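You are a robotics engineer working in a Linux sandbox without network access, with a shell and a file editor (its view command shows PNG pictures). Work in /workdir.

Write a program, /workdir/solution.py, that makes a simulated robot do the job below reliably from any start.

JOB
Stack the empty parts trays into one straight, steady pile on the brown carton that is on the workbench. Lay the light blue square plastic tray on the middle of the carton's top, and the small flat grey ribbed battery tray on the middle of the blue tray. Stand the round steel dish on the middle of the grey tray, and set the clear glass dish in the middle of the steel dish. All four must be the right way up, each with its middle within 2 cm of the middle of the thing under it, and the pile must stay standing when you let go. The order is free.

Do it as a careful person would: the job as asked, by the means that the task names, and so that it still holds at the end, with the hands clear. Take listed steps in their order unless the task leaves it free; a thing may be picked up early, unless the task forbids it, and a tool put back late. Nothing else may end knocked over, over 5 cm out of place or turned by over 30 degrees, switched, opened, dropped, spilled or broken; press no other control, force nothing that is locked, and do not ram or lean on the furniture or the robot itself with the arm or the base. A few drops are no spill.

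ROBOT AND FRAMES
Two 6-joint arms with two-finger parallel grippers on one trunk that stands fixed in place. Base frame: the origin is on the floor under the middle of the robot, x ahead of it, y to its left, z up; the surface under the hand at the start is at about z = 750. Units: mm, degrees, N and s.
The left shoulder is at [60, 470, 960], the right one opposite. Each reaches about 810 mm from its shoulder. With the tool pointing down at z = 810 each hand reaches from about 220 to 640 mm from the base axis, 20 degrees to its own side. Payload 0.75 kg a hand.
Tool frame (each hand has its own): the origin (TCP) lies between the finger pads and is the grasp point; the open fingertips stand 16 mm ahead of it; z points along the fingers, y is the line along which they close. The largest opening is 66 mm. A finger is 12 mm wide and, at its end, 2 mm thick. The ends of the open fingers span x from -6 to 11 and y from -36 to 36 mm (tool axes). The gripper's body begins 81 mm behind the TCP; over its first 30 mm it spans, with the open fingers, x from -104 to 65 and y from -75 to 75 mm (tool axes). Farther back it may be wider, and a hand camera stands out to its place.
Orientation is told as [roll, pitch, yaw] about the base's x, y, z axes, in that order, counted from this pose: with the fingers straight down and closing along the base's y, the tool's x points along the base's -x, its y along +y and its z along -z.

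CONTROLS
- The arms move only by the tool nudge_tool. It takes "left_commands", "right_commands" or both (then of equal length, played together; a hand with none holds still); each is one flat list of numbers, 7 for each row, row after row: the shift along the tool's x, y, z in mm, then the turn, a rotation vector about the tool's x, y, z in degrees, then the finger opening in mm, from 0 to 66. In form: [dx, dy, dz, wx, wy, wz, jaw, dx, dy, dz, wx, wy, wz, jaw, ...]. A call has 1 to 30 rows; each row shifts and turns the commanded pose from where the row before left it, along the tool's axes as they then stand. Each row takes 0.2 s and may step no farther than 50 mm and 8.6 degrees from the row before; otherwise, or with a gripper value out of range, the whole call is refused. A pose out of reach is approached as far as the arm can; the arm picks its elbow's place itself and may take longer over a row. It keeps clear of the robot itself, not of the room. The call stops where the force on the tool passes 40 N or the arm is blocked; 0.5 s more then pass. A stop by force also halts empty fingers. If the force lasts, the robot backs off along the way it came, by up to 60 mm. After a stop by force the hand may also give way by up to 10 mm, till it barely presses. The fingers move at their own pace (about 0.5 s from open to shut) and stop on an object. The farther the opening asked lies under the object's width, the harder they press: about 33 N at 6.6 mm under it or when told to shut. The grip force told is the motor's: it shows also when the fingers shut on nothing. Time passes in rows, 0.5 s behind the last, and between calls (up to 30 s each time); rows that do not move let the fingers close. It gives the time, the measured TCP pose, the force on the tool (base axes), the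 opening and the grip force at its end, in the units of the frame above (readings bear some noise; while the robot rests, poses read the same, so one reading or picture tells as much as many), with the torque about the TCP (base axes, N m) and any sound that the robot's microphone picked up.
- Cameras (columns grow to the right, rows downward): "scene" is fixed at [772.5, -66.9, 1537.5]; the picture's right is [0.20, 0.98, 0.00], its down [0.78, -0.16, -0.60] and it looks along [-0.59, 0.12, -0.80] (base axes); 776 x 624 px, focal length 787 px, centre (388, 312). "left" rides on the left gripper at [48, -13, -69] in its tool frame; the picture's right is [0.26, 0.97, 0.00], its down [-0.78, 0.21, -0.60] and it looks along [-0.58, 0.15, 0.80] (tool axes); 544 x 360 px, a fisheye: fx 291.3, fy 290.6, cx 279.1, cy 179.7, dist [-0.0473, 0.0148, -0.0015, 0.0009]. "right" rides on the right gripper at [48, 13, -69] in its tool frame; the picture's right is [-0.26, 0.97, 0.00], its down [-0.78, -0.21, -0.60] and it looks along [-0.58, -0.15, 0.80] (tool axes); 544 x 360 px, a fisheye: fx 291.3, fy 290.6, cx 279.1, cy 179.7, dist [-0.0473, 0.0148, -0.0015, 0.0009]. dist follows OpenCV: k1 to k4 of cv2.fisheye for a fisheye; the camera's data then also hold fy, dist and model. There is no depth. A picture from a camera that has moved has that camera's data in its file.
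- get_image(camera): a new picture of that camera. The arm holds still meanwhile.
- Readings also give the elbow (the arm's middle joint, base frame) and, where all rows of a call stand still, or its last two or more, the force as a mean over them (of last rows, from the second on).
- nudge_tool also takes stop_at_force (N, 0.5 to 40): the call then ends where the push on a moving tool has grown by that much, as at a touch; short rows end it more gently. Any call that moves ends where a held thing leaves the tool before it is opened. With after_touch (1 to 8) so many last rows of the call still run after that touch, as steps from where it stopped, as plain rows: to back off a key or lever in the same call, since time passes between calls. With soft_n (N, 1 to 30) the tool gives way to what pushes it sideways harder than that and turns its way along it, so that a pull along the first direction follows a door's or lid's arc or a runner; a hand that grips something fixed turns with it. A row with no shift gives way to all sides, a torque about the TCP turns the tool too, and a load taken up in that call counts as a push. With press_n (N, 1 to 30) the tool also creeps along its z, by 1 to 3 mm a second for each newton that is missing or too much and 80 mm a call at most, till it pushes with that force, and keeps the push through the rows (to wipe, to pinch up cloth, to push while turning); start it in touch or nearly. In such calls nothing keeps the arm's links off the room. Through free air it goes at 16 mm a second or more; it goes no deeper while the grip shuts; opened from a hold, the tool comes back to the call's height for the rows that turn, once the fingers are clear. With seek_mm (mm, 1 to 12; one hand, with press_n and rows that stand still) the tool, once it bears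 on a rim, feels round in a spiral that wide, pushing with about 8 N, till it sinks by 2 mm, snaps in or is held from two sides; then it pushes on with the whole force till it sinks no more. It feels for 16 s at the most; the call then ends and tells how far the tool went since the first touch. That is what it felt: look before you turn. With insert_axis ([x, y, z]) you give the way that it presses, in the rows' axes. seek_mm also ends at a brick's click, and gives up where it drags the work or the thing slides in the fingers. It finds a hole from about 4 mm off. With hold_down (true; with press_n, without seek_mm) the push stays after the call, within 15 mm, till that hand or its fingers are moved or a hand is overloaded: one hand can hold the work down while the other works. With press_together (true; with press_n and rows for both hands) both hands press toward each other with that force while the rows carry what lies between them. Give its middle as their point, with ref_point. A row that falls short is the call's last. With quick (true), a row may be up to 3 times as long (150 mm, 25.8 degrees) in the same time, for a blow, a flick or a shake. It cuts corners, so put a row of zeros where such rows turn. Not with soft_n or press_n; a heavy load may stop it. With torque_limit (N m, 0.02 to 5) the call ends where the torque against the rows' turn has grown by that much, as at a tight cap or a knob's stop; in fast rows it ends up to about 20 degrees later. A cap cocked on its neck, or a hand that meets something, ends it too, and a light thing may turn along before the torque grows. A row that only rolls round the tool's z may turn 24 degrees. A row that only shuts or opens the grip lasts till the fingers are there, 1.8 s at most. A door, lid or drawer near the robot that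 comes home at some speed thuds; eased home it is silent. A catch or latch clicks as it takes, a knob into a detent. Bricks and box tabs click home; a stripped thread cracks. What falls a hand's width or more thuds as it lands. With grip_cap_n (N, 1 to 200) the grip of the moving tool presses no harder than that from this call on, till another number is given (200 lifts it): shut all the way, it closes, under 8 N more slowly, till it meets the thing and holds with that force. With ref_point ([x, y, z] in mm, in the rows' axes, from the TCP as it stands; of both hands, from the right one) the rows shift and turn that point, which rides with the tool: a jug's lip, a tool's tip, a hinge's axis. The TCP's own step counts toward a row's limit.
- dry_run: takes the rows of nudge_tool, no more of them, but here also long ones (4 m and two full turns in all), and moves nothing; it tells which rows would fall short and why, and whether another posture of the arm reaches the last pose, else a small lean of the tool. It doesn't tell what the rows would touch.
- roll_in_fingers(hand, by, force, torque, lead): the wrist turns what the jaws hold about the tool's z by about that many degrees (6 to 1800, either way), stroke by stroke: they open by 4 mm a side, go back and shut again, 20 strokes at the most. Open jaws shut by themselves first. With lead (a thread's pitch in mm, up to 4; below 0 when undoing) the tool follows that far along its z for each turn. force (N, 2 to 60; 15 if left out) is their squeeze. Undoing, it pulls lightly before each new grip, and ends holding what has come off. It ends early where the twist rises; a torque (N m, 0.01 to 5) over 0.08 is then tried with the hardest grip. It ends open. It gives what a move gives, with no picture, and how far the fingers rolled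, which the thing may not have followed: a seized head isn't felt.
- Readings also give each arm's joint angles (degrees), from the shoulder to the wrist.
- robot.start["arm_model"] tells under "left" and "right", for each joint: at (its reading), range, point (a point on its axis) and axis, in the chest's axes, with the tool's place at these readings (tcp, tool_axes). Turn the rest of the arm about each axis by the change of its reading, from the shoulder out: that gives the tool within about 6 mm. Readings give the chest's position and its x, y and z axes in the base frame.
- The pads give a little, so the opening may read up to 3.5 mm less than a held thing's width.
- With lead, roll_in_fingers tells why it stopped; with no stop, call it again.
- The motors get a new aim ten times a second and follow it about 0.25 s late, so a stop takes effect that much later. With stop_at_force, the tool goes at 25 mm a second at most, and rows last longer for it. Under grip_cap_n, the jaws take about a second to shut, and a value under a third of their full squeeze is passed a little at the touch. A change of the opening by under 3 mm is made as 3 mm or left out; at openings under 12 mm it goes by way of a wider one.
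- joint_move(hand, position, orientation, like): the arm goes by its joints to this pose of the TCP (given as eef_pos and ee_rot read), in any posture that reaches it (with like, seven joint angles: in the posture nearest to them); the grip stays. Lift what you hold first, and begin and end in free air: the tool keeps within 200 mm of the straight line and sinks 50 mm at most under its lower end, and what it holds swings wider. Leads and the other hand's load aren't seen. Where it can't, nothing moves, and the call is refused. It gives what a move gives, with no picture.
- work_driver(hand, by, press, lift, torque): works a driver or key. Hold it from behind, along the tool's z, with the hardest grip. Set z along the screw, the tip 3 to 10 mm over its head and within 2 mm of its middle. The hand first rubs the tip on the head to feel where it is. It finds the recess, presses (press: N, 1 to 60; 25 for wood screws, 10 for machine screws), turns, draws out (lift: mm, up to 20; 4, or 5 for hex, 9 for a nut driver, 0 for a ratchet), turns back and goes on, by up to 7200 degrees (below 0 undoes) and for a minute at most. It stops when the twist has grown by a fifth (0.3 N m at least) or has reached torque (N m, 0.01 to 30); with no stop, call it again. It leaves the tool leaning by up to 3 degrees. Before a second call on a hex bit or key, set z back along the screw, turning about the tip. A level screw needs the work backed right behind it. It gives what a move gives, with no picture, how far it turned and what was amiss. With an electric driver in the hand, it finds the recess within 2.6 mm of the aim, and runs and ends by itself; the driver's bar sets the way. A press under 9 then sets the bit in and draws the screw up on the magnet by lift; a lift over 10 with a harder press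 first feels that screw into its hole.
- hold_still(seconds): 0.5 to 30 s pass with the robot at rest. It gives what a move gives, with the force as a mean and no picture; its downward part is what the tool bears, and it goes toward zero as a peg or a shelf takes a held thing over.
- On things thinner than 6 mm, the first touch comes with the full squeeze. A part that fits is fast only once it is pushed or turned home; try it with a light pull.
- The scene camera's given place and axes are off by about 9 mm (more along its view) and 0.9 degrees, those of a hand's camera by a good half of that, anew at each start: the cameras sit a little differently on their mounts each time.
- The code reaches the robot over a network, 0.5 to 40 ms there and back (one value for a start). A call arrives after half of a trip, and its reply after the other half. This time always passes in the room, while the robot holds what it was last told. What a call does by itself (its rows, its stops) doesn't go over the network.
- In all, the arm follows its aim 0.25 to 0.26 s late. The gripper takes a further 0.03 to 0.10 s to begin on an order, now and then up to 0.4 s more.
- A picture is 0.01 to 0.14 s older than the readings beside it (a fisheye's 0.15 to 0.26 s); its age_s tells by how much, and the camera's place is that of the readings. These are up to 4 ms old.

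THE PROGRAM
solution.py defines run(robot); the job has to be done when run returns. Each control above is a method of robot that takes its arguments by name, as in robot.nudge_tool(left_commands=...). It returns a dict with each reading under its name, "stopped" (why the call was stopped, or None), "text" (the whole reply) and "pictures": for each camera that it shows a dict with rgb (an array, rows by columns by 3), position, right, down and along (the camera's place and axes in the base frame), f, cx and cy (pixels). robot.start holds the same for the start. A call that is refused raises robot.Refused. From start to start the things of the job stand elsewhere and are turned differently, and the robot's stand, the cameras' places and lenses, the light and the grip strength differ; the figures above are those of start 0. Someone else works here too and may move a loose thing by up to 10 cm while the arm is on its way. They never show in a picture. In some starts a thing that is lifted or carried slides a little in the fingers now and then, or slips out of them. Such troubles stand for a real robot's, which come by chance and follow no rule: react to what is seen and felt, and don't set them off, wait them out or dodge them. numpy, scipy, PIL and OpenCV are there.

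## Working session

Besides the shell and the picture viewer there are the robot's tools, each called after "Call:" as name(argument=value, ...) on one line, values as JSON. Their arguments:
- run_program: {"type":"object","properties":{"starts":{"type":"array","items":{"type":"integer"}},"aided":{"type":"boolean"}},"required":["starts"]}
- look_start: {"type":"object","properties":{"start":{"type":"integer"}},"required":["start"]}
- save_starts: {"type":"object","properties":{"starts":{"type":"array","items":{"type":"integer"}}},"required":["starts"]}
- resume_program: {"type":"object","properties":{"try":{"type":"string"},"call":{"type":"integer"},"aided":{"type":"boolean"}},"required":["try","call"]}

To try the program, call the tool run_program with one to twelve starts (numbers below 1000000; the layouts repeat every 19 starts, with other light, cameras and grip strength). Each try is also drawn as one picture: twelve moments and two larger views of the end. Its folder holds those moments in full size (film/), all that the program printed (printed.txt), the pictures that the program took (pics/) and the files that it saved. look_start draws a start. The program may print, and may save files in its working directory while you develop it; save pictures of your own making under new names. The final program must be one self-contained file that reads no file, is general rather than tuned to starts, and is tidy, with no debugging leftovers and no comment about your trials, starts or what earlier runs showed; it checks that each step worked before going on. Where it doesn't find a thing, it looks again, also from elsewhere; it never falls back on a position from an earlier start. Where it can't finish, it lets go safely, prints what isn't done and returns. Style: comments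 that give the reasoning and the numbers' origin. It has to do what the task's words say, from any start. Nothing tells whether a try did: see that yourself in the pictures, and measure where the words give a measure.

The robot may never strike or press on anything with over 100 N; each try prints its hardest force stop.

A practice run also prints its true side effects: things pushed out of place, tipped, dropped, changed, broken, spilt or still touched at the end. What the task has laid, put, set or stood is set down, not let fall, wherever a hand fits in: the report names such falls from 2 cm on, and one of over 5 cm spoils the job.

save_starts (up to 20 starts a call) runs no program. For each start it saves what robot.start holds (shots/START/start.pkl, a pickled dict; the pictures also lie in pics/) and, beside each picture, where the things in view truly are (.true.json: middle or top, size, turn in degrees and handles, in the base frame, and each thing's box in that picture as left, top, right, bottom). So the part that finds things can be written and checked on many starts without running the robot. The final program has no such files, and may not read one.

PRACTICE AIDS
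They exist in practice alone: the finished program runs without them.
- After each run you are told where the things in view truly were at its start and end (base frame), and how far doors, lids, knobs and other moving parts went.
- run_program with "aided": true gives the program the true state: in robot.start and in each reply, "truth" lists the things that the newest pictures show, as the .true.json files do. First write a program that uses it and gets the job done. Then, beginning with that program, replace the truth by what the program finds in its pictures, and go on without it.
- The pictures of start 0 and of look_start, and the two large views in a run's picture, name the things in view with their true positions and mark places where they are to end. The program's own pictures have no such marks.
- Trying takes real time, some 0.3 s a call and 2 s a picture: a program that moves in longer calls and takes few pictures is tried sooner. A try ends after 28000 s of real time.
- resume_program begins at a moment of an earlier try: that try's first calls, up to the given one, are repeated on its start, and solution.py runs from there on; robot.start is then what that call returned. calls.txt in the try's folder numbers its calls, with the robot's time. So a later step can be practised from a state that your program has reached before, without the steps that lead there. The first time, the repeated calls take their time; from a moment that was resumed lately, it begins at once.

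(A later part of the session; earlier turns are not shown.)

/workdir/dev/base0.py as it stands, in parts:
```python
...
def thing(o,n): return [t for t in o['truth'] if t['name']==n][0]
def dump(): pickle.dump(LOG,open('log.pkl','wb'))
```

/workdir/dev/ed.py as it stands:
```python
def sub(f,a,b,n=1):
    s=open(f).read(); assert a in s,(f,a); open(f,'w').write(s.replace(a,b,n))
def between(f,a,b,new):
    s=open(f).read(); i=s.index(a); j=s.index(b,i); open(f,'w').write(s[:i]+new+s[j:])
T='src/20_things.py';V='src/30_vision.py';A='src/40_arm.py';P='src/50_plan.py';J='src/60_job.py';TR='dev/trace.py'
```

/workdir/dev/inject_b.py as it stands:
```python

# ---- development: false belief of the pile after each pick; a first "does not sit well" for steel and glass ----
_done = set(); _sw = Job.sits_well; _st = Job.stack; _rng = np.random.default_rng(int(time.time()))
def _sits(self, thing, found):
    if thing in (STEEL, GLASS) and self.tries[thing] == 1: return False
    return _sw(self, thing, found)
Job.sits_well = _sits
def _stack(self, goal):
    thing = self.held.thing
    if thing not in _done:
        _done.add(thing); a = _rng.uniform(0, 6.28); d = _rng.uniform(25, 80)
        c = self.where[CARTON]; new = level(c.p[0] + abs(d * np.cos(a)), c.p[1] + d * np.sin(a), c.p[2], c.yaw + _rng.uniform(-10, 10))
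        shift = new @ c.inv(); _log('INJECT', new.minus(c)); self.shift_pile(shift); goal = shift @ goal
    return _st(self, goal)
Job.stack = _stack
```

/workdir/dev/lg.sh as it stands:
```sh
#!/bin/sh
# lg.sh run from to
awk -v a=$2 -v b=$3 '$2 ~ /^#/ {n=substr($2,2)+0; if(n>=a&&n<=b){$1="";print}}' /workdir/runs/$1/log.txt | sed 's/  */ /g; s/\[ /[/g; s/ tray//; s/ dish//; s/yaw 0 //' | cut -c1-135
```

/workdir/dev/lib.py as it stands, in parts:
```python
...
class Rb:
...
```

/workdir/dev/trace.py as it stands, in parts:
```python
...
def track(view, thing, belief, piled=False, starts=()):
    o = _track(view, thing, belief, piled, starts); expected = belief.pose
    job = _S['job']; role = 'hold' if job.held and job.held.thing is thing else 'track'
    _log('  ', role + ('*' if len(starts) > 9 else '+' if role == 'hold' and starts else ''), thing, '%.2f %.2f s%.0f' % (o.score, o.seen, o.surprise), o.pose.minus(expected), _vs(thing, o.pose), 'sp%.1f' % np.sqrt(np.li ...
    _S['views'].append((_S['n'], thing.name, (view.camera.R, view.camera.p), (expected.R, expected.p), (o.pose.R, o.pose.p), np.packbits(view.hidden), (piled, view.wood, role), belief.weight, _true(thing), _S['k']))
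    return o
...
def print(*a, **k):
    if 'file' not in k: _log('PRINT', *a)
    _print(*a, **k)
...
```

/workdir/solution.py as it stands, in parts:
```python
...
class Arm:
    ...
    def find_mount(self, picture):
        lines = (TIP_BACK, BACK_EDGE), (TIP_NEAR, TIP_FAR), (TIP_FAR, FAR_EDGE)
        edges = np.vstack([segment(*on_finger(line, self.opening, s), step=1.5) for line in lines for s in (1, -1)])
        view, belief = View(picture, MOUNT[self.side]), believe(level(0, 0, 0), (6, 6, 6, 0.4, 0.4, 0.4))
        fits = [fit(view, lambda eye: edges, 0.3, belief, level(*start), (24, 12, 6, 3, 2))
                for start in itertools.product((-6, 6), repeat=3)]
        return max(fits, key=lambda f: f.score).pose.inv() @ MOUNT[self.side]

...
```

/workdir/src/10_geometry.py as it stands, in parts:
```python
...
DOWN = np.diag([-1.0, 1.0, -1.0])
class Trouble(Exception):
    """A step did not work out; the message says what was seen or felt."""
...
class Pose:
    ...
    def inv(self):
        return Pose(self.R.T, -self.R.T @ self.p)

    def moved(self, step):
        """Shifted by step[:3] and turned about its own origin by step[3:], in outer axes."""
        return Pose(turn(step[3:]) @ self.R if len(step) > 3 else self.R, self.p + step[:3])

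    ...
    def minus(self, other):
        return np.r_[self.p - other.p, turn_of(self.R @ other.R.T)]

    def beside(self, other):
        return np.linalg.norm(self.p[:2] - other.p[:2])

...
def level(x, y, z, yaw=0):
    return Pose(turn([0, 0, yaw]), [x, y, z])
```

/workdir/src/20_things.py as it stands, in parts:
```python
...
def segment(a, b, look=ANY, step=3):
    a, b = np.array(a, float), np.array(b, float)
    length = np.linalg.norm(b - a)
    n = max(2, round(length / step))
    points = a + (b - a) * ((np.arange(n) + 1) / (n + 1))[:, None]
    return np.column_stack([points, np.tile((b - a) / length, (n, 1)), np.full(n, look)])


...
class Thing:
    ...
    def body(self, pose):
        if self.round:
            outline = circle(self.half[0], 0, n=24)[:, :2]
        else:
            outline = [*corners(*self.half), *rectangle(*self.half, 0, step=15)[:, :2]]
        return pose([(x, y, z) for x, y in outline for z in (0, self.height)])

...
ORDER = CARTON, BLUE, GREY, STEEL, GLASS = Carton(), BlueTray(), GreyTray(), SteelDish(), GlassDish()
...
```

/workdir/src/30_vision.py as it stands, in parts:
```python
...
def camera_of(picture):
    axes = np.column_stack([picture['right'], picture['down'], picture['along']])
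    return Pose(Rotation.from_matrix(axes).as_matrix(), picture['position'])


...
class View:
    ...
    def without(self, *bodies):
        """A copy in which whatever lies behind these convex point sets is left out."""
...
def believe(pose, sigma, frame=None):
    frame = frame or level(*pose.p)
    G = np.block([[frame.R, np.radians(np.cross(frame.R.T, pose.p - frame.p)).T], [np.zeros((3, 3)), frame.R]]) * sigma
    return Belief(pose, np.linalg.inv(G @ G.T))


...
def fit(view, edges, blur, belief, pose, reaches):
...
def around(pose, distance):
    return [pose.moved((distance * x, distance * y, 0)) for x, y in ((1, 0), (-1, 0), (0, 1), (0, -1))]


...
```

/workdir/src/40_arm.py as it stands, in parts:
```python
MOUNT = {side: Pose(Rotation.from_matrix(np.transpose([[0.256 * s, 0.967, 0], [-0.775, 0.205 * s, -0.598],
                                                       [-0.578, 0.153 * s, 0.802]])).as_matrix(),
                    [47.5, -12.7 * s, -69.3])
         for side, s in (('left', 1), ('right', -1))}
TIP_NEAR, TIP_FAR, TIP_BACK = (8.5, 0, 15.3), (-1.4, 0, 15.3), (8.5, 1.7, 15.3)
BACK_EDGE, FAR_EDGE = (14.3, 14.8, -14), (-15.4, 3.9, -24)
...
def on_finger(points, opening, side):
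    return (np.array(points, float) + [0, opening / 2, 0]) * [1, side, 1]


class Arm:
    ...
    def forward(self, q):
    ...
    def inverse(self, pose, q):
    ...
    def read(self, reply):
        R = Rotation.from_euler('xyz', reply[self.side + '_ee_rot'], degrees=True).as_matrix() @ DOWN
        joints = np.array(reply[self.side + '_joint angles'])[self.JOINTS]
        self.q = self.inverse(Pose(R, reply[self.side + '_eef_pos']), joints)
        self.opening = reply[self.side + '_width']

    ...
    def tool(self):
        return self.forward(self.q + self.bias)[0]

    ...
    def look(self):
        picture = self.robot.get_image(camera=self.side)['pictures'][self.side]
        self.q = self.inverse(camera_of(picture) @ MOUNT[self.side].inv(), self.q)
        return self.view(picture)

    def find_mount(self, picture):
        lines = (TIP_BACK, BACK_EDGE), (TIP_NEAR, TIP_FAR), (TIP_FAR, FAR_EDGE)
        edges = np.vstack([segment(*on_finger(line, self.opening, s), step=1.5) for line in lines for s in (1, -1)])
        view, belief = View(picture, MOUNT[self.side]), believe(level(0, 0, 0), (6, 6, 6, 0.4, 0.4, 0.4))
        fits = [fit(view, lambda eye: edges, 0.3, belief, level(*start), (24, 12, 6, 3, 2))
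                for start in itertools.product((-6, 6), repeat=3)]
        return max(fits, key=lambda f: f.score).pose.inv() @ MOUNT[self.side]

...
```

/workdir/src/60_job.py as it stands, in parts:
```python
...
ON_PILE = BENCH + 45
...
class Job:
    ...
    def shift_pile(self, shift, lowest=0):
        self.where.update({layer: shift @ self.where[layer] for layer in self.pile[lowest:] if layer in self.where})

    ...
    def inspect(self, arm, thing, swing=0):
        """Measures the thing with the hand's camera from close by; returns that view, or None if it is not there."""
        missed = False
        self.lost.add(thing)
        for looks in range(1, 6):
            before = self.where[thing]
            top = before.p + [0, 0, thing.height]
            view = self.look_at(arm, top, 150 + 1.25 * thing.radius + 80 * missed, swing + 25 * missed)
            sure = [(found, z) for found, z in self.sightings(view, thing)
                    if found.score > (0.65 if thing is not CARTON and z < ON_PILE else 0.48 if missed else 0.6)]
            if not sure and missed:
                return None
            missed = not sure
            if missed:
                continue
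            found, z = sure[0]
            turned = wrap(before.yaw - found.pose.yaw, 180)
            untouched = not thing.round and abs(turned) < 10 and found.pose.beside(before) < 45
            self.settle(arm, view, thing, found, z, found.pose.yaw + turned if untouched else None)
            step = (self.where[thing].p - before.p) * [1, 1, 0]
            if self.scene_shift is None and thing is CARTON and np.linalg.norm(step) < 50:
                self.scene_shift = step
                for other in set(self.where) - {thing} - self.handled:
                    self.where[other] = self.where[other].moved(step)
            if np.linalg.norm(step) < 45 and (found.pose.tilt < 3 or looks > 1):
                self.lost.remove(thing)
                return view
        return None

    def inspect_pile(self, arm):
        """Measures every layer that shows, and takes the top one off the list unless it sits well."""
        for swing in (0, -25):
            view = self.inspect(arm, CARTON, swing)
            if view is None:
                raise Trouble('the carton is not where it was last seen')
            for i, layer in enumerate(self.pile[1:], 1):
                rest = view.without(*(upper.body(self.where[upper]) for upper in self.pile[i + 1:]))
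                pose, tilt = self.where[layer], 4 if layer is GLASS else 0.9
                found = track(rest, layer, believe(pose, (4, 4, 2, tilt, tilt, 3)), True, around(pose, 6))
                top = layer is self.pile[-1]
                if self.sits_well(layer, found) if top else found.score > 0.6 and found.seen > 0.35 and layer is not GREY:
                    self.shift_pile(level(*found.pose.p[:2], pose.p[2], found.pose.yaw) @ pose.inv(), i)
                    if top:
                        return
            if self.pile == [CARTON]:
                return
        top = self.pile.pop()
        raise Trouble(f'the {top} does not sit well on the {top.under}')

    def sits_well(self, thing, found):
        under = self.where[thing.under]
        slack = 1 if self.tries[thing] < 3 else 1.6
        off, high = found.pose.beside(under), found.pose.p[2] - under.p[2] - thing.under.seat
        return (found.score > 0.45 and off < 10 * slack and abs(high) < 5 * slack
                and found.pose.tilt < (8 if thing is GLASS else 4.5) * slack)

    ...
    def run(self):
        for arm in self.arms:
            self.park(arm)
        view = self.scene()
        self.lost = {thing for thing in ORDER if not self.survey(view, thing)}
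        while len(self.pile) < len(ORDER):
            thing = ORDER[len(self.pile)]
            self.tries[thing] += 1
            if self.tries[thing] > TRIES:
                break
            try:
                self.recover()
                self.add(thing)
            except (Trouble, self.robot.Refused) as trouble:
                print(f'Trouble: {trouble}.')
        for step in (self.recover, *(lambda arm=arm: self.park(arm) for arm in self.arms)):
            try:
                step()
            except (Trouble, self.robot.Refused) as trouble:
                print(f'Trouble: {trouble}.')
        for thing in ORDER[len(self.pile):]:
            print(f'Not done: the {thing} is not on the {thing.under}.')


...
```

```bash
cd /workdir && cat dev/lib.py | head -30; ls shots | tr '\n' ' '; python3 - <<'EOF'
import pickle,glob,numpy as np
for f in ('10_geometry','20_things','30_vision','40_arm'): exec(open(f'/workdir/src/{f}.py').read())
np.set_printoptions(precision=1,suppress=True,linewidth=200)
for d in sorted(glob.glob('/workdir/shots/*'),key=lambda d:int(d.split('/')[-1])):
    s=pickle.load(open(d+'/start.pkl','rb')); o=[]
    for side in ('left','right'):
        R = Rotation.from_euler('xyz', s[side + '_ee_rot'], degrees=True).as_matrix() @ DOWN
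        m=Pose(R,s[side+'_eef_pos']).inv()@camera_of(s['pictures'][side]); o.append(m.minus(MOUNT[side]))
    print(d.split('/')[-1],*o)
EOF
```

```text
import glob,pickle,json,time,sys
exec(''.join(open(f).read() for f in sorted(glob.glob('/workdir/src/*.py'))))
np.set_printoptions(precision=2,suppress=True,linewidth=200)
NAME={BLUE:'board holder',GREY:'battery tray',STEEL:'steel parts dish',GLASS:'glass dish',CARTON:'sensor board carton',REEL:'wire reel'}
class Rb:
    def __init__(s,n): s.start=pickle.load(open(f'/workdir/shots/{n}/start.pkl','rb'))
def truth(n):
    T={t['name']:t for c in('left','right','scene') for t in json.load(open(f'/workdir/shots/{n}/pics/000_{c}.true.json'))['things']}
    return {k:level(*T[v]['centre'][:2],T[v]['foot_top_z'][0],T[v]['yaw']) for k,v in NAME.items() if v in T}
0 1 10 11 12 13 14 15 16 17 18 19 2 20 21 22 23 24 25 26 27 28 29 3 30 31 32 33 34 35 36 37 38 4 5 6 7 8 9 0 [-0.  -0.3  0.2 -0.   0.  -0. ] [-0.6 -0.6 -0.5 -0.1 -0.   0.1]
1 [ 0.5 -0.3  0.   0.1  0.1  0.1] [ 2.8 -0.1  1.3  0.1  0.1  0.1]
2 [0.6 0.1 0.1 0.1 0.1 0. ] [ 1.1 -0.1 -0.4  0.   0.1  0. ]
3 [0.1 0.2 0.2 0.1 0.  0.1] [ 0.4  1.  -0.4  0.  -0.   0.1]
4 [ 0.7  0.1  0.5  0.1  0.1 -0.1] [ 1.  -0.  -0.2  0.   0.1 -0.1]
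5 [ 1.1  0.4  0.3 -0.   0.  -0.1] [ 1.  -0.4 -0.3 -0.1  0.1 -0. ]
6 [0.5 0.2 0.  0.  0.1 0. ] [ 0.6  0.2 -0.3  0.   0.1  0. ]
7 [ 0.2 -0.1  0.  -0.1  0.  -0. ] [-0.2  0.4 -0.1 -0.1  0.1  0.1]
8 [ 0.   0.3  0.3  0.2 -0.   0. ] [ 0.6  0.4 -0.5  0.1  0.  -0. ]
9 [-2.2  1.2  4.4 -0.   0.1  0.1] [ 1.   0.5 -0.3 -0.1  0.1  0.2]
10 [ 0.5  0.   0.2 -0.   0.1  0. ] [ 0.8 -0.2 -0.2  0.   0.1 -0. ]
11 [ 0.2  0.5  0.2 -0.   0.1 -0.1] [ 0.7  1.  -0.3 -0.1  0.  -0.1]
12 [ 0.7  0.2 -0.1 -0.1  0.1  0. ] [ 0.9  0.1 -0.2 -0.1  0.1  0. ]
13 [ 0.8 -0.1  0.2  0.1 -0.  -0.1] [ 0.9 -0.7 -0.4 -0.1  0.1 -0. ]
14 [ 0.2 -0.2  0.2  0.1  0.1 -0.1] [-0.3 -0.6 -0.3 -0.   0.   0. ]
15 [ 0.1  0.3  0.1  0.   0.  -0. ] [ 0.1  1.  -0.5 -0.1  0.1  0. ]
16 [ 0.7  0.2  0.3  0.   0.2 -0.1] [ 1.3  0.1 -0.2 -0.   0.1 -0.1]
17 [ 0.6  0.1  0.3  0.  -0.   0. ] [ 0.5 -1.  -0.4  0.  -0.1  0. ]
18 [ 0.4  0.4  0.2 -0.   0.1  0.1] [ 1.1  0.1 -0.  -0.1  0.1  0.1]
19 [ 0.6 -0.1  0.1  0.   0.1 -0. ] [ 0.5 -0.9 -0.3 -0.1  0.1 -0. ]
20 [ 0.  -0.2  0.5  0.   0.  -0.2] [-0.3 -0.7  0.   0.1  0.  -0.1]
21 [ 0.7 -0.1  0.3  0.   0.2 -0. ] [ 1.  -1.  -0.2  0.   0.1 -0.1]
22 [ 0.6  0.4  0.2  0.1  0.  -0.1] [ 1.   0.5 -0.5  0.   0.1 -0. ]
23 [ 0.5  0.1 -0.  -0.   0.  -0.1] [ 0.9  0.5 -0.3 -0.   0.   0. ]
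24 [-0.3  0.6  0.3 -0.   0.1  0. ] [ 0.1  0.9 -0.7 -0.1  0.1 -0. ]
25 [ 0.6 -0.1  0.1 -0.   0.1  0. ] [ 0.8 -0.9 -0.2 -0.1  0.   0.1]
26 [ 0.3 -0.2  0.3  0.1  0.1  0. ] [ 0.6 -0.8 -0.3  0.1  0.1  0. ]
27 [ 0.2  0.   0.2  0.1  0.  -0. ] [-0.3 -0.5 -0.1  0.   0.1 -0. ]
28 [ 0.5 -0.3  0.3 -0.   0.2 -0. ] [-0.3 -0.9 -0.4 -0.1  0.2 -0. ]
29 [0.5 0.1 0.  0.  0.1 0.1] [ 0.8  0.6 -0.2  0.1  0.1  0.1]
30 [-0.1 -0.1  0.1 -0.1  0.2 -0. ] [-0.4 -0.  -0.4 -0.1  0.2 -0. ]
31 [-0.   0.1  0.3 -0.   0.1 -0. ] [-0.6  0.3 -0.3 -0.1  0.1 -0. ]
32 [ 0.5  0.2  0.2 -0.1  0.1 -0.1] [ 1.   0.7 -0.2 -0.2  0.1 -0. ]
33 [ 0.4 -0.3  0.  -0.   0.1 -0.1] [ 0.3 -1.1 -0.2 -0.1  0.   0. ]
34 [ 0.2 -0.2 -0.   0.1  0.1  0. ] [-0.  -0.6 -0.3 -0.   0.1  0.1]
35 [ 0.2 -0.2  0.1 -0.1  0.1 -0. ] [ 1.1 -0.9 -0.5 -0.1  0.   0. ]
36 [ 0.5 -0.3  0.2  0.   0.1 -0.1] [ 0.3 -0.9 -0.2 -0.   0.1  0. ]
37 [ 0.2  0.4 -0.1  0.1  0.1  0. ] [ 0.8  0.4 -0.2  0.1  0.1 -0. ]
38 [ 0.1 -0.2  0.3 -0.1  0.1  0.2] [-0.5  0.2 -0.3 -0.1  0.2  0.1]
```

```bash
cd /workdir && python3 - <<'EOF'
exec(open('/workdir/dev/lib.py').read())
for n in (9,1,6):
    rb=Rb(n); arms={s:Arm(rb,s) for s in('left','right')}; last={}; D={'left':[],'right':[]}
    for l in open(f'runs/018_start{n}/joints.txt'):
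        t=l.split(); v=np.array(t[3:],float); q0,a0,a1,q=v[:24].reshape(4,6); s=t[1]
        if s in last and np.abs(last[s]-q0).max()>0.005:
            m=arms[s].forward(last[s])[0].inv()@arms[s].forward(q0)[0]@MOUNT[s]; D[s].append(m.minus(MOUNT[s]))
        last[s]=q
    for s in D: print(n,s,len(D[s]),np.median(D[s],0),np.std(D[s],0))
print(list(Rb(9).start.keys()))
EOF
```

```text
9 left 57 [-2.24  0.72  4.15  0.08  0.16  0.17] [0.13 0.21 0.17 0.07 0.03 0.03]
9 right 20 [ 0.56  0.42 -0.54  0.01  0.15  0.2 ] [0.56 0.44 0.29 0.04 0.07 0.05]
1 left 57 [ 0.41 -0.18  0.08  0.11  0.03  0.04] [0.15 0.18 0.13 0.03 0.03 0.03]
1 right 41 [ 2.61  0.71  1.05 -0.    0.17  0.06] [0.36 0.3  0.2  0.06 0.05 0.03]
6 left 70 [0.56 0.07 0.08 0.06 0.05 0.  ] [0.15 0.17 0.18 0.03 0.03 0.03]
6 right 40 [ 0.45  0.44 -0.36  0.01  0.09  0.02] [0.43 0.23 0.17 0.03 0.03 0.03]
['stopped', 'text', 't', 'left_eef_pos', 'left_ee_rot', 'left_ft_force', 'left_moment', 'left_width', 'left_finger_force', 'left_joint angles', 'left_elbow', 'right_eef_pos', 'right_ee_rot', 'right_ft_force', 'right_moment', 'right_width', 'right_finger_force', 'right_joint angles', 'right_elbow', 'chest position', 'chest axes', 'pictures', 'arm_model']
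```

```bash
cd /workdir && python3 dev/sum.py 018 | cut -c1-150 | sed -n '25,60p' | grep -v "not where\|Not done"; sh dev/lg.sh 018_start6 53 62 | grep -v "hold+"; grep -n "out of reach" runs/018_start9/log.txt
```

```text
   #63 grey right 4.3 lean 22 | looks 1 rel [ -5.2 -70.9] tilt 0.4/0 | tracgr 0.75 holdgr 0.57 tracbl 0.05 sighca 0.40
   #96 grey right 5.2 lean 22 | looks 3 rel [0.  0.1] tilt 0.2/0 | tracgr 0.77 holdgr 0.66 tracbl 0.81
   #136 steel right 1.8 lean 14 | looks 4 rel [1.7 1.6] tilt 0.2/1 | tracst 0.88 holdst 0.75 tracbl 0.03 sighca 0.85
    #147 PRINT Trouble: the steel dish does not sit well on the grey tray.
    #152 PRINT Trouble: the grey tray does not sit well on the blue tray.
    #234 PRINT Trouble: the grey tray is nowhere to be seen.
   END blue 1 z800.0 t0
== 018_start9 397 #274 cpu 95
    #14 PRINT Trouble: the fingers did not get down beside the wall of the blue tray.
   #48 blue left 3.4 lean 5 | looks 4 rel [ 0.2 -0.5] tilt 0.5/2 | tracbl 0.73 holdbl 0.69 tracca 0.20 sighca 0.89
   #113 grey left 3.1 lean 22 | looks 7 rel [ 0.8 -4.6] tilt 2.4/6 | tracgr 0.73 holdgr 0.68 tracbl 0.15 sighca 0.83
    #138 slid from 0.37 hold* steel dish 0.80 0.61 s2 [ 0.2 3.2 -4. 5.5 1.5 1.9] err [3.5 3.3 0.5] yaw 0 tilt 5.2/5 sp1.5
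    #140 PRINT Trouble: the pile is out of reach as the steel dish is held.
    #140 set_aside
    #142 slid from 0.06 hold* steel dish 0.83 0.71 s9 [ 1. -0.9 -13.6 3.7 -3.9 2.4] err [ 0.4 1.3 -0.2] yaw 0 tilt 6.0/6 sp1.4
   #142 steel right 4.3 lean 35 | looks 1 rel [-47.7   3.9] tilt 5.2/5 | tracst 0.86 holdst 0.06 tracbl 0.34 sighca 0.86
    #145 slid from 0.54 hold* steel dish 0.64 0.69 s5 [ 0. -4.9 4.8 -7.7 2. -1.8] err [ 2.8 -1.3 -1.8] yaw 0 tilt 7.2/7 sp1.6
    #147 slid from 0.54 hold* steel dish 0.65 0.70 s5 [-1.3 -4.5 3.8 -6.4 4. -2.4] err [ 2. -0.4 -2.9] yaw 0 tilt 6.8/8 sp1.6
    #179 slid from 0.79 hold+ steel dish 0.86 0.62 s1 [ 0.9 -0.1 -2.1 -3.1 -1.1 -0.9] err [ 1.6 3.9 -0.1] yaw 0 tilt 1.8/2 sp1.4
   #182 steel right 4.6 lean 35 | looks 3 rel [ 1.8 -0.1] tilt 0.0/1 | tracst 0.86 holdst 0.73 tracbl 0.84
   #231 glass left 0.1 lean 5 | looks 4 rel [ 1.1 -0.1] tilt 0.6/2 | tracgl 0.72 holdgl 0.79 tracbl 0.07 sighca 0.88 tracst 0.58
    #241 PRINT Trouble: the glass dish does not sit well on the steel dish.
   #265 glass left 0.2 lean 5 | looks 3 rel [2.5 0.1] tilt 0.9/3 | tracgl 0.86 holdgl 0.74 tracbl 0.88 tracst 0.60
   END blue 10 z800.0 t0 grey 9 z809.0 t0 steel 1 z817.5 t0 glass 0 z832.0 t2
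 #53 move touch [-0.1 0.4 0.8 0.1 0. -0.2]
 #54 jaw 30 42.2 24.1 bias [0.6 0.2 -0.2 -1.4 -0.3 -2.7]
 #55 move [-1.3 -2.6 -6.8 -0.7 0.4 0.1]
 #56 hold grey 0.74 0.69 s0 [1.5 0.1 0.1 -0. -0. 0.1] err [-1. 2.7 0.2] yaw -0 tilt 0.7/1 sp0.6
 #56 INJECT [2.7 75. 0. 0. 0. -9. ]
 #56 vantage [0. -75. 50.]
 #57 move [0.5 -2. -3.1 -0.4 0.1 0.2]
 #59 hold grey 0.69 0.68 s1 [1.2 1.1 -0.1 -0.2 0.1 0.1] err [-0.6 1.7 -0.2] tilt 0.4/0 sp0.6
 #59 track blue 0.05 0.30 s0 [4.7 -1.3 -0.1 -0. -0. 0.1] err [4.6 72.6 -0.1] yaw -8 tilt 0.0/0 sp4.5
 #61 sight carton 0.40 0.77 z750 err [27.3 24.6 3.1] yaw 2 tilt 3.2/0
 #61 PRINT Trouble: the pile is not seen.
 #61 set_aside
145:  205 #140 PRINT Trouble: the pile is out of reach as the steel dish is held.
```

```bash
cd /workdir && cp -r src old/src_v4 && python3 - <<'EOF'
exec(open('dev/lib.py').read())
old={n:{s:Arm(Rb(n),s).mount for s in('left','right')} for n in range(39)}
import pickle; pickle.dump({n:{s:(m.R,m.p) for s,m in d.items()} for n,d in old.items()},open('/tmp/oldmounts.pkl','wb'))
EOF
python3 - <<'EOF'
exec(open('/workdir/dev/ed.py').read())
between(A,"MOUNT = {","TIP_NEAR, TIP_FAR","")
sub(A,"""        picture = self.robot.get_image(camera=self.side)['pictures'][self.side]
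        self.q = self.inverse(camera_of(picture) @ MOUNT[self.side].inv(), self.q)
        return self.view(picture)
""","""        return self.view(self.robot.get_image(camera=self.side)['pictures'][self.side])
""")
sub(A,"        view, belief = View(picture, MOUNT[self.side]), believe","        told = self.tool.inv() @ camera_of(picture)\n        view, belief = View(picture, told), believe")
sub(A,".pose.inv() @ MOUNT[self.side]",".pose.inv() @ told")
between(J,"        for swing in (0, -25):","        top = self.pile.pop()","""        askew = [thing for thing in ORDER[len(self.pile):] if thing in self.where and self.where[thing].p[2] > ON_PILE]
        layers = self.pile + askew
        for swing in (0, -25):
            view = self.inspect(arm, CARTON, swing)
            if view is None:
                raise Trouble('the carton is not where it was last seen')
            for i, layer in enumerate(self.pile[1:], 1):
                rest = view.without(*(upper.body(self.where[upper]) for upper in layers[i + 1:]))
                pose, tilt = self.where[layer], 4 if layer is GLASS else 0.9
                found = track(rest, layer, believe(pose, (4, 4, 2, tilt, tilt, 3)), True, around(pose, 6))
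                top = layer is layers[-1]
                if self.sits_well(layer, found) if top else found.score > 0.6 and found.seen > 0.35 and layer is not GREY:
                    self.shift_pile(level(*found.pose.p[:2], pose.p[2], found.pose.yaw) @ pose.inv(), i)
                    if top:
                        return
            if askew or self.pile == [CARTON]:
                return
""")
sub(J,"found.score > (0.65 if thing is not CARTON and z < ON_PILE else","found.score > (0.65 if thing is STEEL or thing is not CARTON and z < ON_PILE else")
sub(J,"""        for thing in ORDER[len(self.pile):]:
            print(f'Not done: the {thing} is not on the {thing.under}.')""","""        for thing in ORDER[1:]:
            if thing not in self.pile or self.where[thing].beside(self.where[thing.under]) > 20:
                print(f'Not done: the {thing} is not on the middle of the {thing.under}.')""")
EOF
grep -n MOUNT src/* dev/*.py | head; python3 - <<'EOF'
exec(open('/workdir/dev/lib.py').read())
old=pickle.load(open('/tmp/oldmounts.pkl','rb')); D=[];E=[]
for n in range(39):
    for s in('left','right'):
        rb=Rb(n); a=Arm(rb,s); d=a.mount.minus(Pose(*old[n][s])); told=a.tool.inv()@camera_of(rb.start['pictures'][s]); e=a.mount.minus(told); D.append(d);E.append(e)
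        if np.abs(d[:3]).max()>1 or n==9 or np.abs(e[:3]).max()>8: print(n,s,d,e)
print(np.std(D,0),np.mean(E,0),np.std(E,0))
EOF
```

```text
dev/exp2.py:15:            p=robot.get_image(camera='left')['pictures']['left']; c=camera_of(p)@MOUNT['left'].inv()
dev/surv.py:6:MOUNT={'left':(np.array([47.64,-12.75,-69.18]),np.array([[.2556,.9668,0],[-.7753,.2049,-.5975],[-.5776,.1529,.8019]]).T),'right':(np.array([47.25,12.52,-69.63]),np.array([[-.2561,.9667,0],[-.775,-.2054,-.5977],[-.5778,-.1529,.8018]]).T)}
dev/surv.py:8:    v=View(pic); R=v.axes@MOUNT[side][1].T; R=Rot.from_matrix(R).as_matrix(); p=v.pos-R@MOUNT[side][0]
dev/surv.py:9:    v.pos=v.pos+R@off[:3]; v.axes=R@turn(off[3:])@MOUNT[side][1]; v.tool=(R,p)
dev/t1.py:9:        a=Arm(r,side); b=a.calibrate_camera(r.start['pictures'][side]); o+=' %.2f %s'%(b.score,a.mount.p-MOUNT[side].p-M[s,side][:3])
dev/t12.py:17:        R=(a[0]['view'].camera@MOUNT[a[0]['side']].inv()).R; X=-R[:2,0]/np.linalg.norm(R[:2,0]); M=np.array([X,[-X[1],X[0]]])
1 left [-0.04  0.16 -0.14  0.09  0.08  0.05] [-2.12 -8.7   0.5  -0.09  0.08  0.01]
9 left [-0.09  0.1  -0.08  0.01  0.09  0.06] [ 13.33  -4.27 -12.11   0.21   0.01  -0.34]
9 right [-0.11  0.07 -0.06  0.01  0.08  0.04] [-2.21 -2.26  1.76  0.11 -0.04 -0.21]
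10 left [-0.07  0.05 -0.09  0.01  0.06  0.02] [ 7.75  9.14 -3.62 -0.26 -0.08  0.16]
11 right [-0.01 -0.21 -0.08 -0.1   0.03 -0.06] [-0.12 -1.14 -8.44  0.12 -0.03  0.09]
14 left [-0.08  0.1  -0.07  0.05  0.06  0.02] [  2.03   4.44 -11.17  -0.17  -0.02   0.16]
15 left [-0.03  0.01 -0.01  0.01  0.03 -0.  ] [-12.48   5.21  11.08   0.03  -0.03  -0.36]
15 right [-0.05 -0.03 -0.05 -0.02  0.05 -0.  ] [-6.8  -1.3   8.82  0.2   0.02 -0.48]
17 right [ 0.04  0.03  0.02  0.01 -0.05  0.01] [-4.26  2.09  8.02  0.02 -0.14  0.  ]
24 left [-0.1  -0.01 -0.03 -0.01  0.07 -0.  ] [ 0.89 -0.1  -8.31 -0.09 -0.06 -0.1 ]
25 right [-0.06 -0.06 -0.08 -0.03  0.05 -0.  ] [ 3.02 -5.92 -8.27  0.08 -0.01  0.08]
30 left [-0.2  -0.11 -0.1  -0.04  0.14 -0.03] [  7.24  -4.12 -10.76   0.14   0.02  -0.03]
37 right [-0.05  0.06 -0.04  0.03  0.03  0.02] [  1.01   1.59 -12.68  -0.08  -0.03   0.01]
[0.05 0.09 0.04 0.04 0.04 0.03] [ 0.01  0.07 -0.58 -0.02 -0.03 -0.02] [4.06 3.11 5.15 0.16 0.07 0.22]
```

```bash
cd /workdir && cat > /tmp/tm.py <<'EOF'
exec(open('/workdir/dev/lib.py').read())
rng=np.random.default_rng(0)
def fm(self,picture,told,starts,reaches):
    lines = (TIP_BACK, BACK_EDGE), (TIP_NEAR, TIP_FAR), (TIP_FAR, FAR_EDGE)
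    edges = np.vstack([segment(*on_finger(line, self.opening, s), step=1.5) for line in lines for s in (1, -1)])
    view, belief = View(picture, told), believe(level(0, 0, 0), (6, 6, 6, 0.4, 0.4, 0.4))
    fits = [fit(view, lambda eye: edges, 0.3, belief, level(*start), reaches) for start in starts]
    b=max(fits, key=lambda f: f.score); return b.pose.inv() @ told,b.score
V={'8x6':(list(itertools.product((-6,6),repeat=3)),(24,12,6,3,2)),'27x11':(list(itertools.product((-11,0,11),repeat=3)),(24,12,6,3,2))}
res={k:[] for k in V}; sc=[]
for n in range(0,39,1):
    for s in('left','right'):
        rb=Rb(n); a=Arm(rb,s); pic=rb.start['pictures'][s]
        d=rng.normal(size=3); d*=rng.uniform(14,24)/np.linalg.norm(d)
        for k,v in V.items():
            t=time.time(); m,score=fm(a,pic,a.mount.moved(d),*v); res[k].append((np.linalg.norm(d),np.linalg.norm(m.p-a.mount.p),score,time.time()-t))
for k,r in res.items():
    r=np.array(r); print(k,'bad',r[r[:,1]>2.5][:,:3].round(1).tolist(),'median',np.median(r,0),'min score good',r[r[:,1]<2.5][:,2].min())
EOF
python3 /tmp/tm.py
```

```text
8x6 bad [[15.8, 24.9, 0.3], [20.5, 29.3, 0.5], [17.1, 8.5, 0.8], [23.3, 13.0, 0.3], [24.0, 32.3, 0.6], [19.0, 8.8, 0.4], [21.3, 15.0, 0.5], [21.3, 22.7, 0.5], [22.6, 28.8, 0.3], [23.7, 15.2, 0.5], [19.4, 18.8, 0.4], [21.3, 4.6, 0.7], [18.3, 26.0, 0.4], [16.4, 20.6, 0.5], [23.6, 23.6, 0.4], [22.6, 15.7, 0.3], [17.4, 27.1, 0.5], [22.8, 27.4, 0.5], [23.3, 31.4, 0.6], [18.0, 17.0, 0.5], [23.8, 29.6, 0.5], [20.7, 19.3, 0.4], [22.7, 20.4, 0.5], [23.2, 17.1, 0.3], [20.7, 12.3, 0.4], [19.1, 8.6, 0.6], [23.9, 33.3, 0.5], [22.8, 39.2, 0.3], [22.0, 30.3, 0.4], [22.6, 13.9, 0.5], [19.7, 8.2, 0.6], [18.8, 4.8, 0.4], [23.0, 8.0, 0.6], [24.0, 30.3, 0.6], [21.5, 19.0, 0.3], [21.3, 23.2, 0.4]] median [19.54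  0.21  0.91  0.15] min score good 0.8360179554951782
27x11 bad [[23.4, 8.3, 0.7], [23.3, 12.5, 0.5], [23.7, 8.3, 0.7], [23.6, 11.5, 0.5], [20.7, 26.0, 0.5], [22.8, 4.6, 0.7], [21.5, 7.3, 0.7], [21.3, 7.8, 0.7]] median [19.54  0.14  0.94  0.49] min score good 0.837595858971234
```

```bash
cd /workdir && python3 - <<'EOF'
s=open('/tmp/tm.py').read()
s=s.replace("def fm(self,picture,told,starts,reaches):","def fm(self,picture,told,starts,reaches,sg):").replace("(6, 6, 6, 0.4","(sg, sg, sg, 0.4")
i=s.index("V={");j=s.index("\n",i)
s=s[:i]+"G=lambda *a:list(itertools.product(a,repeat=3))\nV={'27x13 s6':(G(-13,0,13),(24,12,6,3,2),6),'27x13 s9':(G(-13,0,13),(24,12,6,3,2),9),'64x s9':(G(-15,-5,5,15),(24,12,6,3,2),9)}"+s[j:]
open('/tmp/tm2.py','w').write(s)
EOF
python3 /tmp/tm2.py
```

```text
27x13 s6 bad [[21.3, 7.9, 0.7], [23.4, 31.0, 0.6], [23.3, 11.7, 0.5], [23.6, 5.2, 0.6], [22.8, 3.0, 0.7], [21.3, 5.6, 0.7]] median [19.54  0.14  0.94  0.55] min score good 0.8384748403619553
27x13 s9 bad [[23.4, 31.2, 0.6], [23.3, 13.5, 0.5], [22.8, 3.8, 0.7], [21.3, 6.5, 0.7]] median [19.54  0.13  0.94  0.56] min score good 0.649352547718285
64x s9 bad [] median [19.54  0.13  0.94  1.32] min score good 0.8399761552209899
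```

```bash
cd /workdir && python3 - <<'EOF'
exec(open('/workdir/dev/ed.py').read())
sub(A,"(6, 6, 6, 0.4, 0.4, 0.4)","(9, 9, 9, 0.4, 0.4, 0.4)")
sub(A,"itertools.product((-6, 6), repeat=3)","itertools.product((-15, -5, 5, 15), repeat=3)")
EOF
cat src/*.py dev/trace.py dev/inject_b.py > solution.py && python3 -m py_compile solution.py
```

```text
(no output)
```

Call:
run_program(starts=[9,1,6], aided=true)

```text
start 9: the program ran to its end; ended at 365 s after 222 calls; force stops 0; side effects: none; picture: runs/019_start9/film.png
truly, at the start (base frame, mm): board holder middle [500.0, 320.0, 797.0], turned 180.0 degrees; sensor board carton middle [420.0, 152.0, 775.0], turned 95.0 degrees; battery tray middle [366.0, -44.0, 754.0], turned 180.0 degrees; steel parts dish middle [454.0, -284.0, 763.0], turned 76.0 degrees; glass dish middle [371.0, 310.0, 766.0], turned 154.0 degrees; wire reel middle [500.0, 320.0, 770.0], turned 180.0 degrees; solder wire dispenser middle [586.0, -78.0, 758.0], turned 2.0 degrees; cross screwdriver middle [690.0, 235.0, 765.0], turned -175.0 degrees; controller board middle [670.0, 50.0, 758.0], turned -83.0 degrees; sensor board middle [670.0, -80.0, 756.0], turned -96.0 degrees
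truly, at the end (base frame, mm): board holder middle [421.0, 150.0, 807.0], turned 95.0 degrees; sensor board carton middle [420.0, 152.0, 775.0], turned 95.0 degrees; battery tray middle [420.0, 151.0, 813.0], turned -177.0 degrees; steel parts dish middle [419.0, 149.0, 830.0], turned 169.0 degrees; glass dish middle [419.0, 149.0, 848.0], turned 86.0 degrees; wire reel middle [500.0, 320.0, 770.0], turned 180.0 degrees; cartridge fuse middle [595.0, -450.0, 753.0], turned -11.0 degrees; cartridge fuse middle [595.0, -500.0, 753.0], turned -11.0 degrees; leather desk pad middle [474.0, -688.0, 751.0], turned -179.0 degrees; usb stick middle [639.0, -541.0, 754.0], turned -110.0 degrees; magnifying glass middle [670.0, 550.0, 759.0], turned -160.0 degrees; soldering iron cord middle [671.0, -288.0, 757.0]; rechargeable battery middle [700.0, -390.0, 757.0], turned 180.0 degrees
truly, parts that move: temperature knob turns from 0 (shut) to 240 (open) degrees: 0 at the start, 0 to 0 on the way, 0 at the end; fume extractor switch turns from -12 (shut) to 12 (open) degrees: -12 at the start, -12 to -12 on the way, -12 at the end; soldering station switch turns from -12 (shut) to 12 (open) degrees: -12 at the start, -12 to -12 on the way, -12 at the end; extractor rotor turns from 0 (shut) to 360 (open) degrees: 0 at the start, 0 to 0 on the way, 0 at the end
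Trouble: the pile is out of reach as the steel dish is held.
Trouble: the steel dish is no longer under the hand.
Trouble: the glass dish does not sit well on the steel dish.

start 1: the program ran to its end; ended at 355 s after 205 calls; force stops 0; side effects: none; picture: runs/019_start1/film.png
truly, at the start (base frame, mm): board holder middle [400.0, 320.0, 797.0], turned 180.0 degrees; sensor board carton middle [435.0, 67.0, 775.0], turned 92.0 degrees; battery tray middle [287.0, -80.0, 754.0], turned 180.0 degrees; steel parts dish middle [431.0, -207.0, 763.0], turned 91.0 degrees; glass dish middle [260.0, 85.0, 766.0], turned 139.0 degrees; wire reel middle [400.0, 320.0, 770.0], turned 180.0 degrees; solder wire dispenser middle [486.0, -78.0, 758.0], turned 2.0 degrees; cross screwdriver middle [590.0, 235.0, 765.0], turned -175.0 degrees; controller board middle [570.0, 50.0, 758.0], turned -83.0 degrees; sensor board middle [570.0, -80.0, 756.0], turned -96.0 degrees; antistatic brush middle [672.0, 160.0, 756.0], turned -172.0 degrees; soldering iron cord middle [571.0, -288.0, 757.0]; fume extractor switch middle [703.0, -113.0, 883.0], turned to -12.0 degrees (shut -12.0, open 12.0); soldering iron middle [677.0, -190.0, 794.0], turned -90.0 degrees; magnifying glass middle [570.0, 550.0, 759.0], turned -160.0 degrees
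truly, at the end (base frame, mm): board holder middle [435.0, 68.0, 807.0], turned -178.0 degrees; sensor board carton middle [435.0, 67.0, 775.0], turned 92.0 degrees; battery tray middle [435.0, 72.0, 813.0], turned 91.0 degrees; steel parts dish middle [436.0, 69.0, 830.0], turned 171.0 degrees; glass dish middle [436.0, 69.0, 848.0], turned 9.0 degrees; wire reel middle [400.0, 320.0, 770.0], turned 180.0 degrees; cartridge fuse middle [495.0, -450.0, 753.0], turned -11.0 degrees; cartridge fuse middle [495.0, -500.0, 753.0], turned -11.0 degrees; usb stick middle [539.0, -541.0, 754.0], turned -110.0 degrees; soldering iron cord middle [571.0, -288.0, 757.0]; rechargeable battery middle [600.0, -390.0, 757.0], turned 180.0 degrees; leather desk pad middle [374.0, -688.0, 751.0], turned -179.0 degrees; rechargeable battery middle [580.0, -580.0, 757.0], turned 180.0 degrees; rechargeable battery middle [600.0, -550.0, 757.0], turned 180.0 degrees; cross screwdriver middle [590.0, 235.0, 765.0], turned -175.0 degrees; solder wire dispenser middle [486.0, -78.0, 758.0], turned 2.0 degrees
truly, parts that move: fume extractor switch turns from -12 (shut) to 12 (open) degrees: -12 at the start, -12 to -12 on the way, -12 at the end; temperature knob turns from 0 (shut) to 240 (open) degrees: 0 at the start, 0 to 0 on the way, 0 at the end; soldering station switch turns from -12 (shut) to 12 (open) degrees: -12 at the start, -12 to -12 on the way, -12 at the end; extractor rotor turns from 0 (shut) to 360 (open) degrees: 0 at the start, 0 to 0 on the way, 0 at the end
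Trouble: the steel dish does not sit well on the grey tray.
Trouble: the glass dish does not sit well on the steel dish.

start 6: the program ran to its end; ended at 395 s after 247 calls; force stops 0; side effects: none; picture: runs/019_start6/film.png
truly, at the start (base frame, mm): board holder middle [500.0, 320.0, 797.0], turned 180.0 degrees; sensor board carton middle [416.0, 77.0, 775.0], turned -131.0 degrees; battery tray middle [514.0, -69.0, 754.0], turned 180.0 degrees; steel parts dish middle [424.0, -283.0, 763.0], turned -79.0 degrees; glass dish middle [378.0, 317.0, 766.0], turned -110.0 degrees; solder wire dispenser middle [586.0, -78.0, 758.0], turned 2.0 degrees; wire reel middle [500.0, 320.0, 770.0], turned 180.0 degrees; sensor board middle [670.0, -80.0, 756.0], turned -96.0 degrees; controller board middle [670.0, 50.0, 758.0], turned -83.0 degrees; soldering iron cord middle [671.0, -288.0, 757.0]; cross screwdriver middle [690.0, 235.0, 765.0], turned -175.0 degrees; soldering iron middle [777.0, -190.0, 794.0], turned -90.0 degrees; fume extractor switch middle [803.0, -113.0, 883.0], turned to -12.0 degrees (shut -12.0, open 12.0); cartridge fuse middle [595.0, -450.0, 753.0], turned -11.0 degrees; antistatic brush middle [772.0, 160.0, 756.0], turned -172.0 degrees; extractor rotor middle [828.0, -70.0, 815.0], turned to 0.0 degrees (shut 0.0, open 360.0)
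truly, at the end (base frame, mm): board holder middle [416.0, 79.0, 807.0], turned 139.0 degrees; sensor board carton middle [416.0, 77.0, 775.0], turned -131.0 degrees; battery tray middle [412.0, 78.0, 813.0], turned -130.0 degrees; steel parts dish middle [413.0, 74.0, 830.0], turned 25.0 degrees; glass dish middle [413.0, 74.0, 848.0], turned 175.0 degrees; wire reel middle [500.0, 320.0, 770.0], turned 180.0 degrees; cartridge fuse middle [595.0, -450.0, 753.0], turned -11.0 degrees; cartridge fuse middle [595.0, -500.0, 753.0], turned -11.0 degrees; leather desk pad middle [474.0, -688.0, 751.0], turned -179.0 degrees; usb stick middle [639.0, -541.0, 754.0], turned -110.0 degrees; magnifying glass middle [670.0, 550.0, 759.0], turned -160.0 degrees; soldering iron cord middle [671.0, -288.0, 757.0]; rechargeable battery middle [700.0, -390.0, 757.0], turned 180.0 degrees
truly, parts that move: fume extractor switch turns from -12 (shut) to 12 (open) degrees: -12 at the start, -12 to -12 on the way, -12 at the end; extractor rotor turns from 0 (shut) to 360 (open) degrees: 0 at the start, 0 to 0 on the way, 0 at the end
Trouble: the pile is not seen.
Trouble: the steel dish does not sit well on the grey tray.
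Trouble: the glass dish does not sit well on the steel dish.
```

```bash
cd /workdir && python3 dev/sum.py 019 | cut -c1-150
```

```text
== 019_start1 355 #205 cpu 107
   #30 blue left 5.4 lean 5 | looks 4 rel [0.3 0. ] tilt 0.3/0 | tracbl 0.84 holdbl 0.75 tracca 0.15 sighca 0.84
   #67 grey right 5.7 lean 35 | looks 4 rel [0.8 1.3] tilt 0.5/1 | tracgr 0.69 holdgr 0.68 tracbl 0.07 sighca 0.86
   #100 steel right 1.7 lean 14 | looks 4 rel [1.5 1. ] tilt 0.6/2 | tracst 0.80 holdst 0.80 tracbl 0.15 sighca 0.86
    #110 PRINT Trouble: the steel dish does not sit well on the grey tray.
   #130 steel left 0.2 lean 5 | looks 3 rel [1.1 0.7] tilt 0.4/1 | tracst 0.73 holdst 0.82 tracbl 0.90
   #166 glass left 1.4 lean 5 | looks 4 rel [ 1.7 -0.5] tilt 0.2/1 | tracgl 0.70 holdgl 0.63 tracbl 0.13 sighca 0.77 tracst 0.56
    #176 PRINT Trouble: the glass dish does not sit well on the steel dish.
   #196 glass left 0.4 lean 14 | looks 3 rel [1.2 0.3] tilt 0.2/1 | tracgl 0.92 holdgl 0.87 tracbl 0.80 tracst 0.56
   END blue 1 z800.0 t0 grey 4 z809.0 t0 steel 3 z817.5 t0 glass 0 z832.0 t1
== 019_start6 395 #247 cpu 121
    #26 slid from 0.46 hold* blue tray 0.86 0.51 s2 [-0.8 -0.7 -6.1 -3.4 2.4 -0.5] err [-1.2 -3.5 0.8] yaw 0 tilt 1.9/3 sp0.8
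   #35 blue left 6.6 lean 14 | looks 4 rel [-0.2 -0.7] tilt 0.1/1 | tracbl 0.77 holdbl 0.46 tracca 0.25 sighca 0.85
    #58 slid from 0.62 hold* grey tray 0.73 0.66 s1 [ 1.2 0.1 -1.2 0.3 3.9 0. ] err [1.3 2.2 1.1] yaw 1 tilt 3.9/4 sp0.7
    #63 PRINT Trouble: the pile is not seen.
    #63 set_aside
   #65 grey right 4.3 lean 22 | looks 1 rel [-40.   -3.6] tilt 0.6/0 | tracgr 0.76 holdgr 0.62 tracbl 0.02 sighca 0.42
   #96 grey right 5.2 lean 22 | looks 3 rel [0.5 0.7] tilt 0.1/0 | tracgr 0.76 holdgr 0.67 tracbl 0.85
    #103 slid from 0.67 hold+ grey tray 0.74 0.71 s2 [ 1.9 0.8 -4.1 -1.6 1.4 -0.3] err [ 4.4 1.3 -2. ] yaw -1 tilt 1.5/0 sp0.7
   #106 grey right 5.2 lean 22 | looks 6 rel [2.9 1.5] tilt 0.0/2 | tracgr 0.76 holdgr 0.60 tracbl 0.84
    #137 slid from 0.14 hold* steel dish 0.76 0.52 s6 [-0.5 3.5 -9.4 -0.3 1.3 0.6] err [1.5 0.3 0.6] yaw 0 tilt 1.6/2 sp1.5
   #141 steel right 1.5 lean 5 | looks 4 rel [-0.1  0.9] tilt 0.2/1 | tracst 0.85 holdst 0.14 tracbl 0.07 sighca 0.85
    #151 PRINT Trouble: the steel dish does not sit well on the grey tray.
   #171 steel left 0.2 lean 5 | looks 3 rel [ 1.5 -0.1] tilt 0.3/0 | tracst 0.74 holdst 0.85 tracbl 0.85
    #194 slid from 0.77 hold+ glass dish 0.85 0.43 s1 [ 3.5 -1.1 -1.7 -0.4 -1.4 -0.4] err [ 0.4 -2.6 -0.7] yaw 0 tilt 1.3/2 sp2.1
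    #203 slid from 0.78 hold+ glass dish 0.85 0.46 s1 [-1.1 0.8 -4.7 -1.1 1.8 0. ] err [-0.3 -4.2 0.4] yaw 0 tilt 1.9/3 sp2.0
   #205 glass left 0.3 lean 5 | looks 4 rel [ 0.2 -1.4] tilt 0.3/2 | tracgl 0.76 holdgl 0.72 tracbl 0.15 sighca 0.84 tracst 0.62
    #215 PRINT Trouble: the glass dish does not sit well on the steel dish.
   #238 glass left 0.3 lean 14 | looks 4 rel [1.3 0.1] tilt 0.4/2 | tracgl 0.75 holdgl 0.79 tracbl 0.68 tracst 0.62
   END blue 2 z800.0 t0 grey 4 z809.0 t0 steel 4 z817.5 t0 glass 0 z832.0 t1
== 019_start9 365 #222 cpu 107
   #32 blue left 2.9 lean 5 | looks 4 rel [-0.4 -0.5] tilt 0.2/1 | tracbl 0.73 holdbl 0.80 tracca 0.02 sighca 0.88
    #66 slid from 0.70 hold+ grey tray 0.78 0.67 s1 [ 2.2 0.3 -2.1 -0.1 5.2 0.3] err [ 6.7 1.2 -0.9] yaw 1 tilt 2.2/1 sp0.8
   #69 grey left 2.8 lean 14 | looks 4 rel [2.6 0.7] tilt 0.1/2 | tracgr 0.73 holdgr 0.61 tracbl 0.19 sighca 0.83
    #94 slid from 0.59 hold* steel dish 0.83 0.57 s1 [ 0.5 3.8 -2. 4.6 -0.1 1.5] err [ 3.9 3.2 -0.7] yaw 0 tilt 3.8/4 sp1.4
    #96 PRINT Trouble: the pile is out of reach as the steel dish is held.
    #96 set_aside
   #98 steel right 4.5 lean 35 | looks 1 rel [-26.5  -5. ] tilt 3.8/4 | tracst 0.86 holdst 0.59 tracbl 0.12 sighca 0.89
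    #115 PRINT Trouble: the steel dish is no longer under the hand.
    #132 slid from 0.70 hold+ steel dish 0.87 0.53 s2 [ 2.8 -0.9 1.9 -4. 0.6 -1.4] err [ 2.2 1.8 -0.3] yaw 0 tilt 4.4/5 sp1.4
    #135 slid from 0.34 hold* steel dish 0.85 0.54 s1 [-0.4 3.1 -3.4 5. 2.4 2.1] err [2.6 4.7 0.2] yaw 0 tilt 5.0/5 sp1.4
    #136 force [-16.0, -31.1, -0.7]
    #139 force [-16.1, -31.6, 0.5]
    #141 force [17.7, 33.5, -3.5]
   #144 steel right 5.1 lean 35 | looks 3 rel [1.1 0.7] tilt 0.3/1 | tracst 0.81 holdst 0.34 tracbl 0.85
    #149 force [18.1, 33.2, -1.1]
   #181 glass left 0.2 lean 5 | looks 4 rel [0.7 0.4] tilt 0.3/1 | tracgl 0.76 holdgl 0.79 tracbl 0.02 sighca 0.89 tracst 0.58
    #191 PRINT Trouble: the glass dish does not sit well on the steel dish.
   #213 glass left 0.1 lean 5 | looks 3 rel [ 0.8 -0.1] tilt 0.4/1 | tracgl 0.90 holdgl 0.79 tracbl 0.89 tracst 0.56
   END blue 2 z800.0 t0 grey 1 z809.0 t0 steel 2 z817.5 t0 glass 0 z832.0 t1
```

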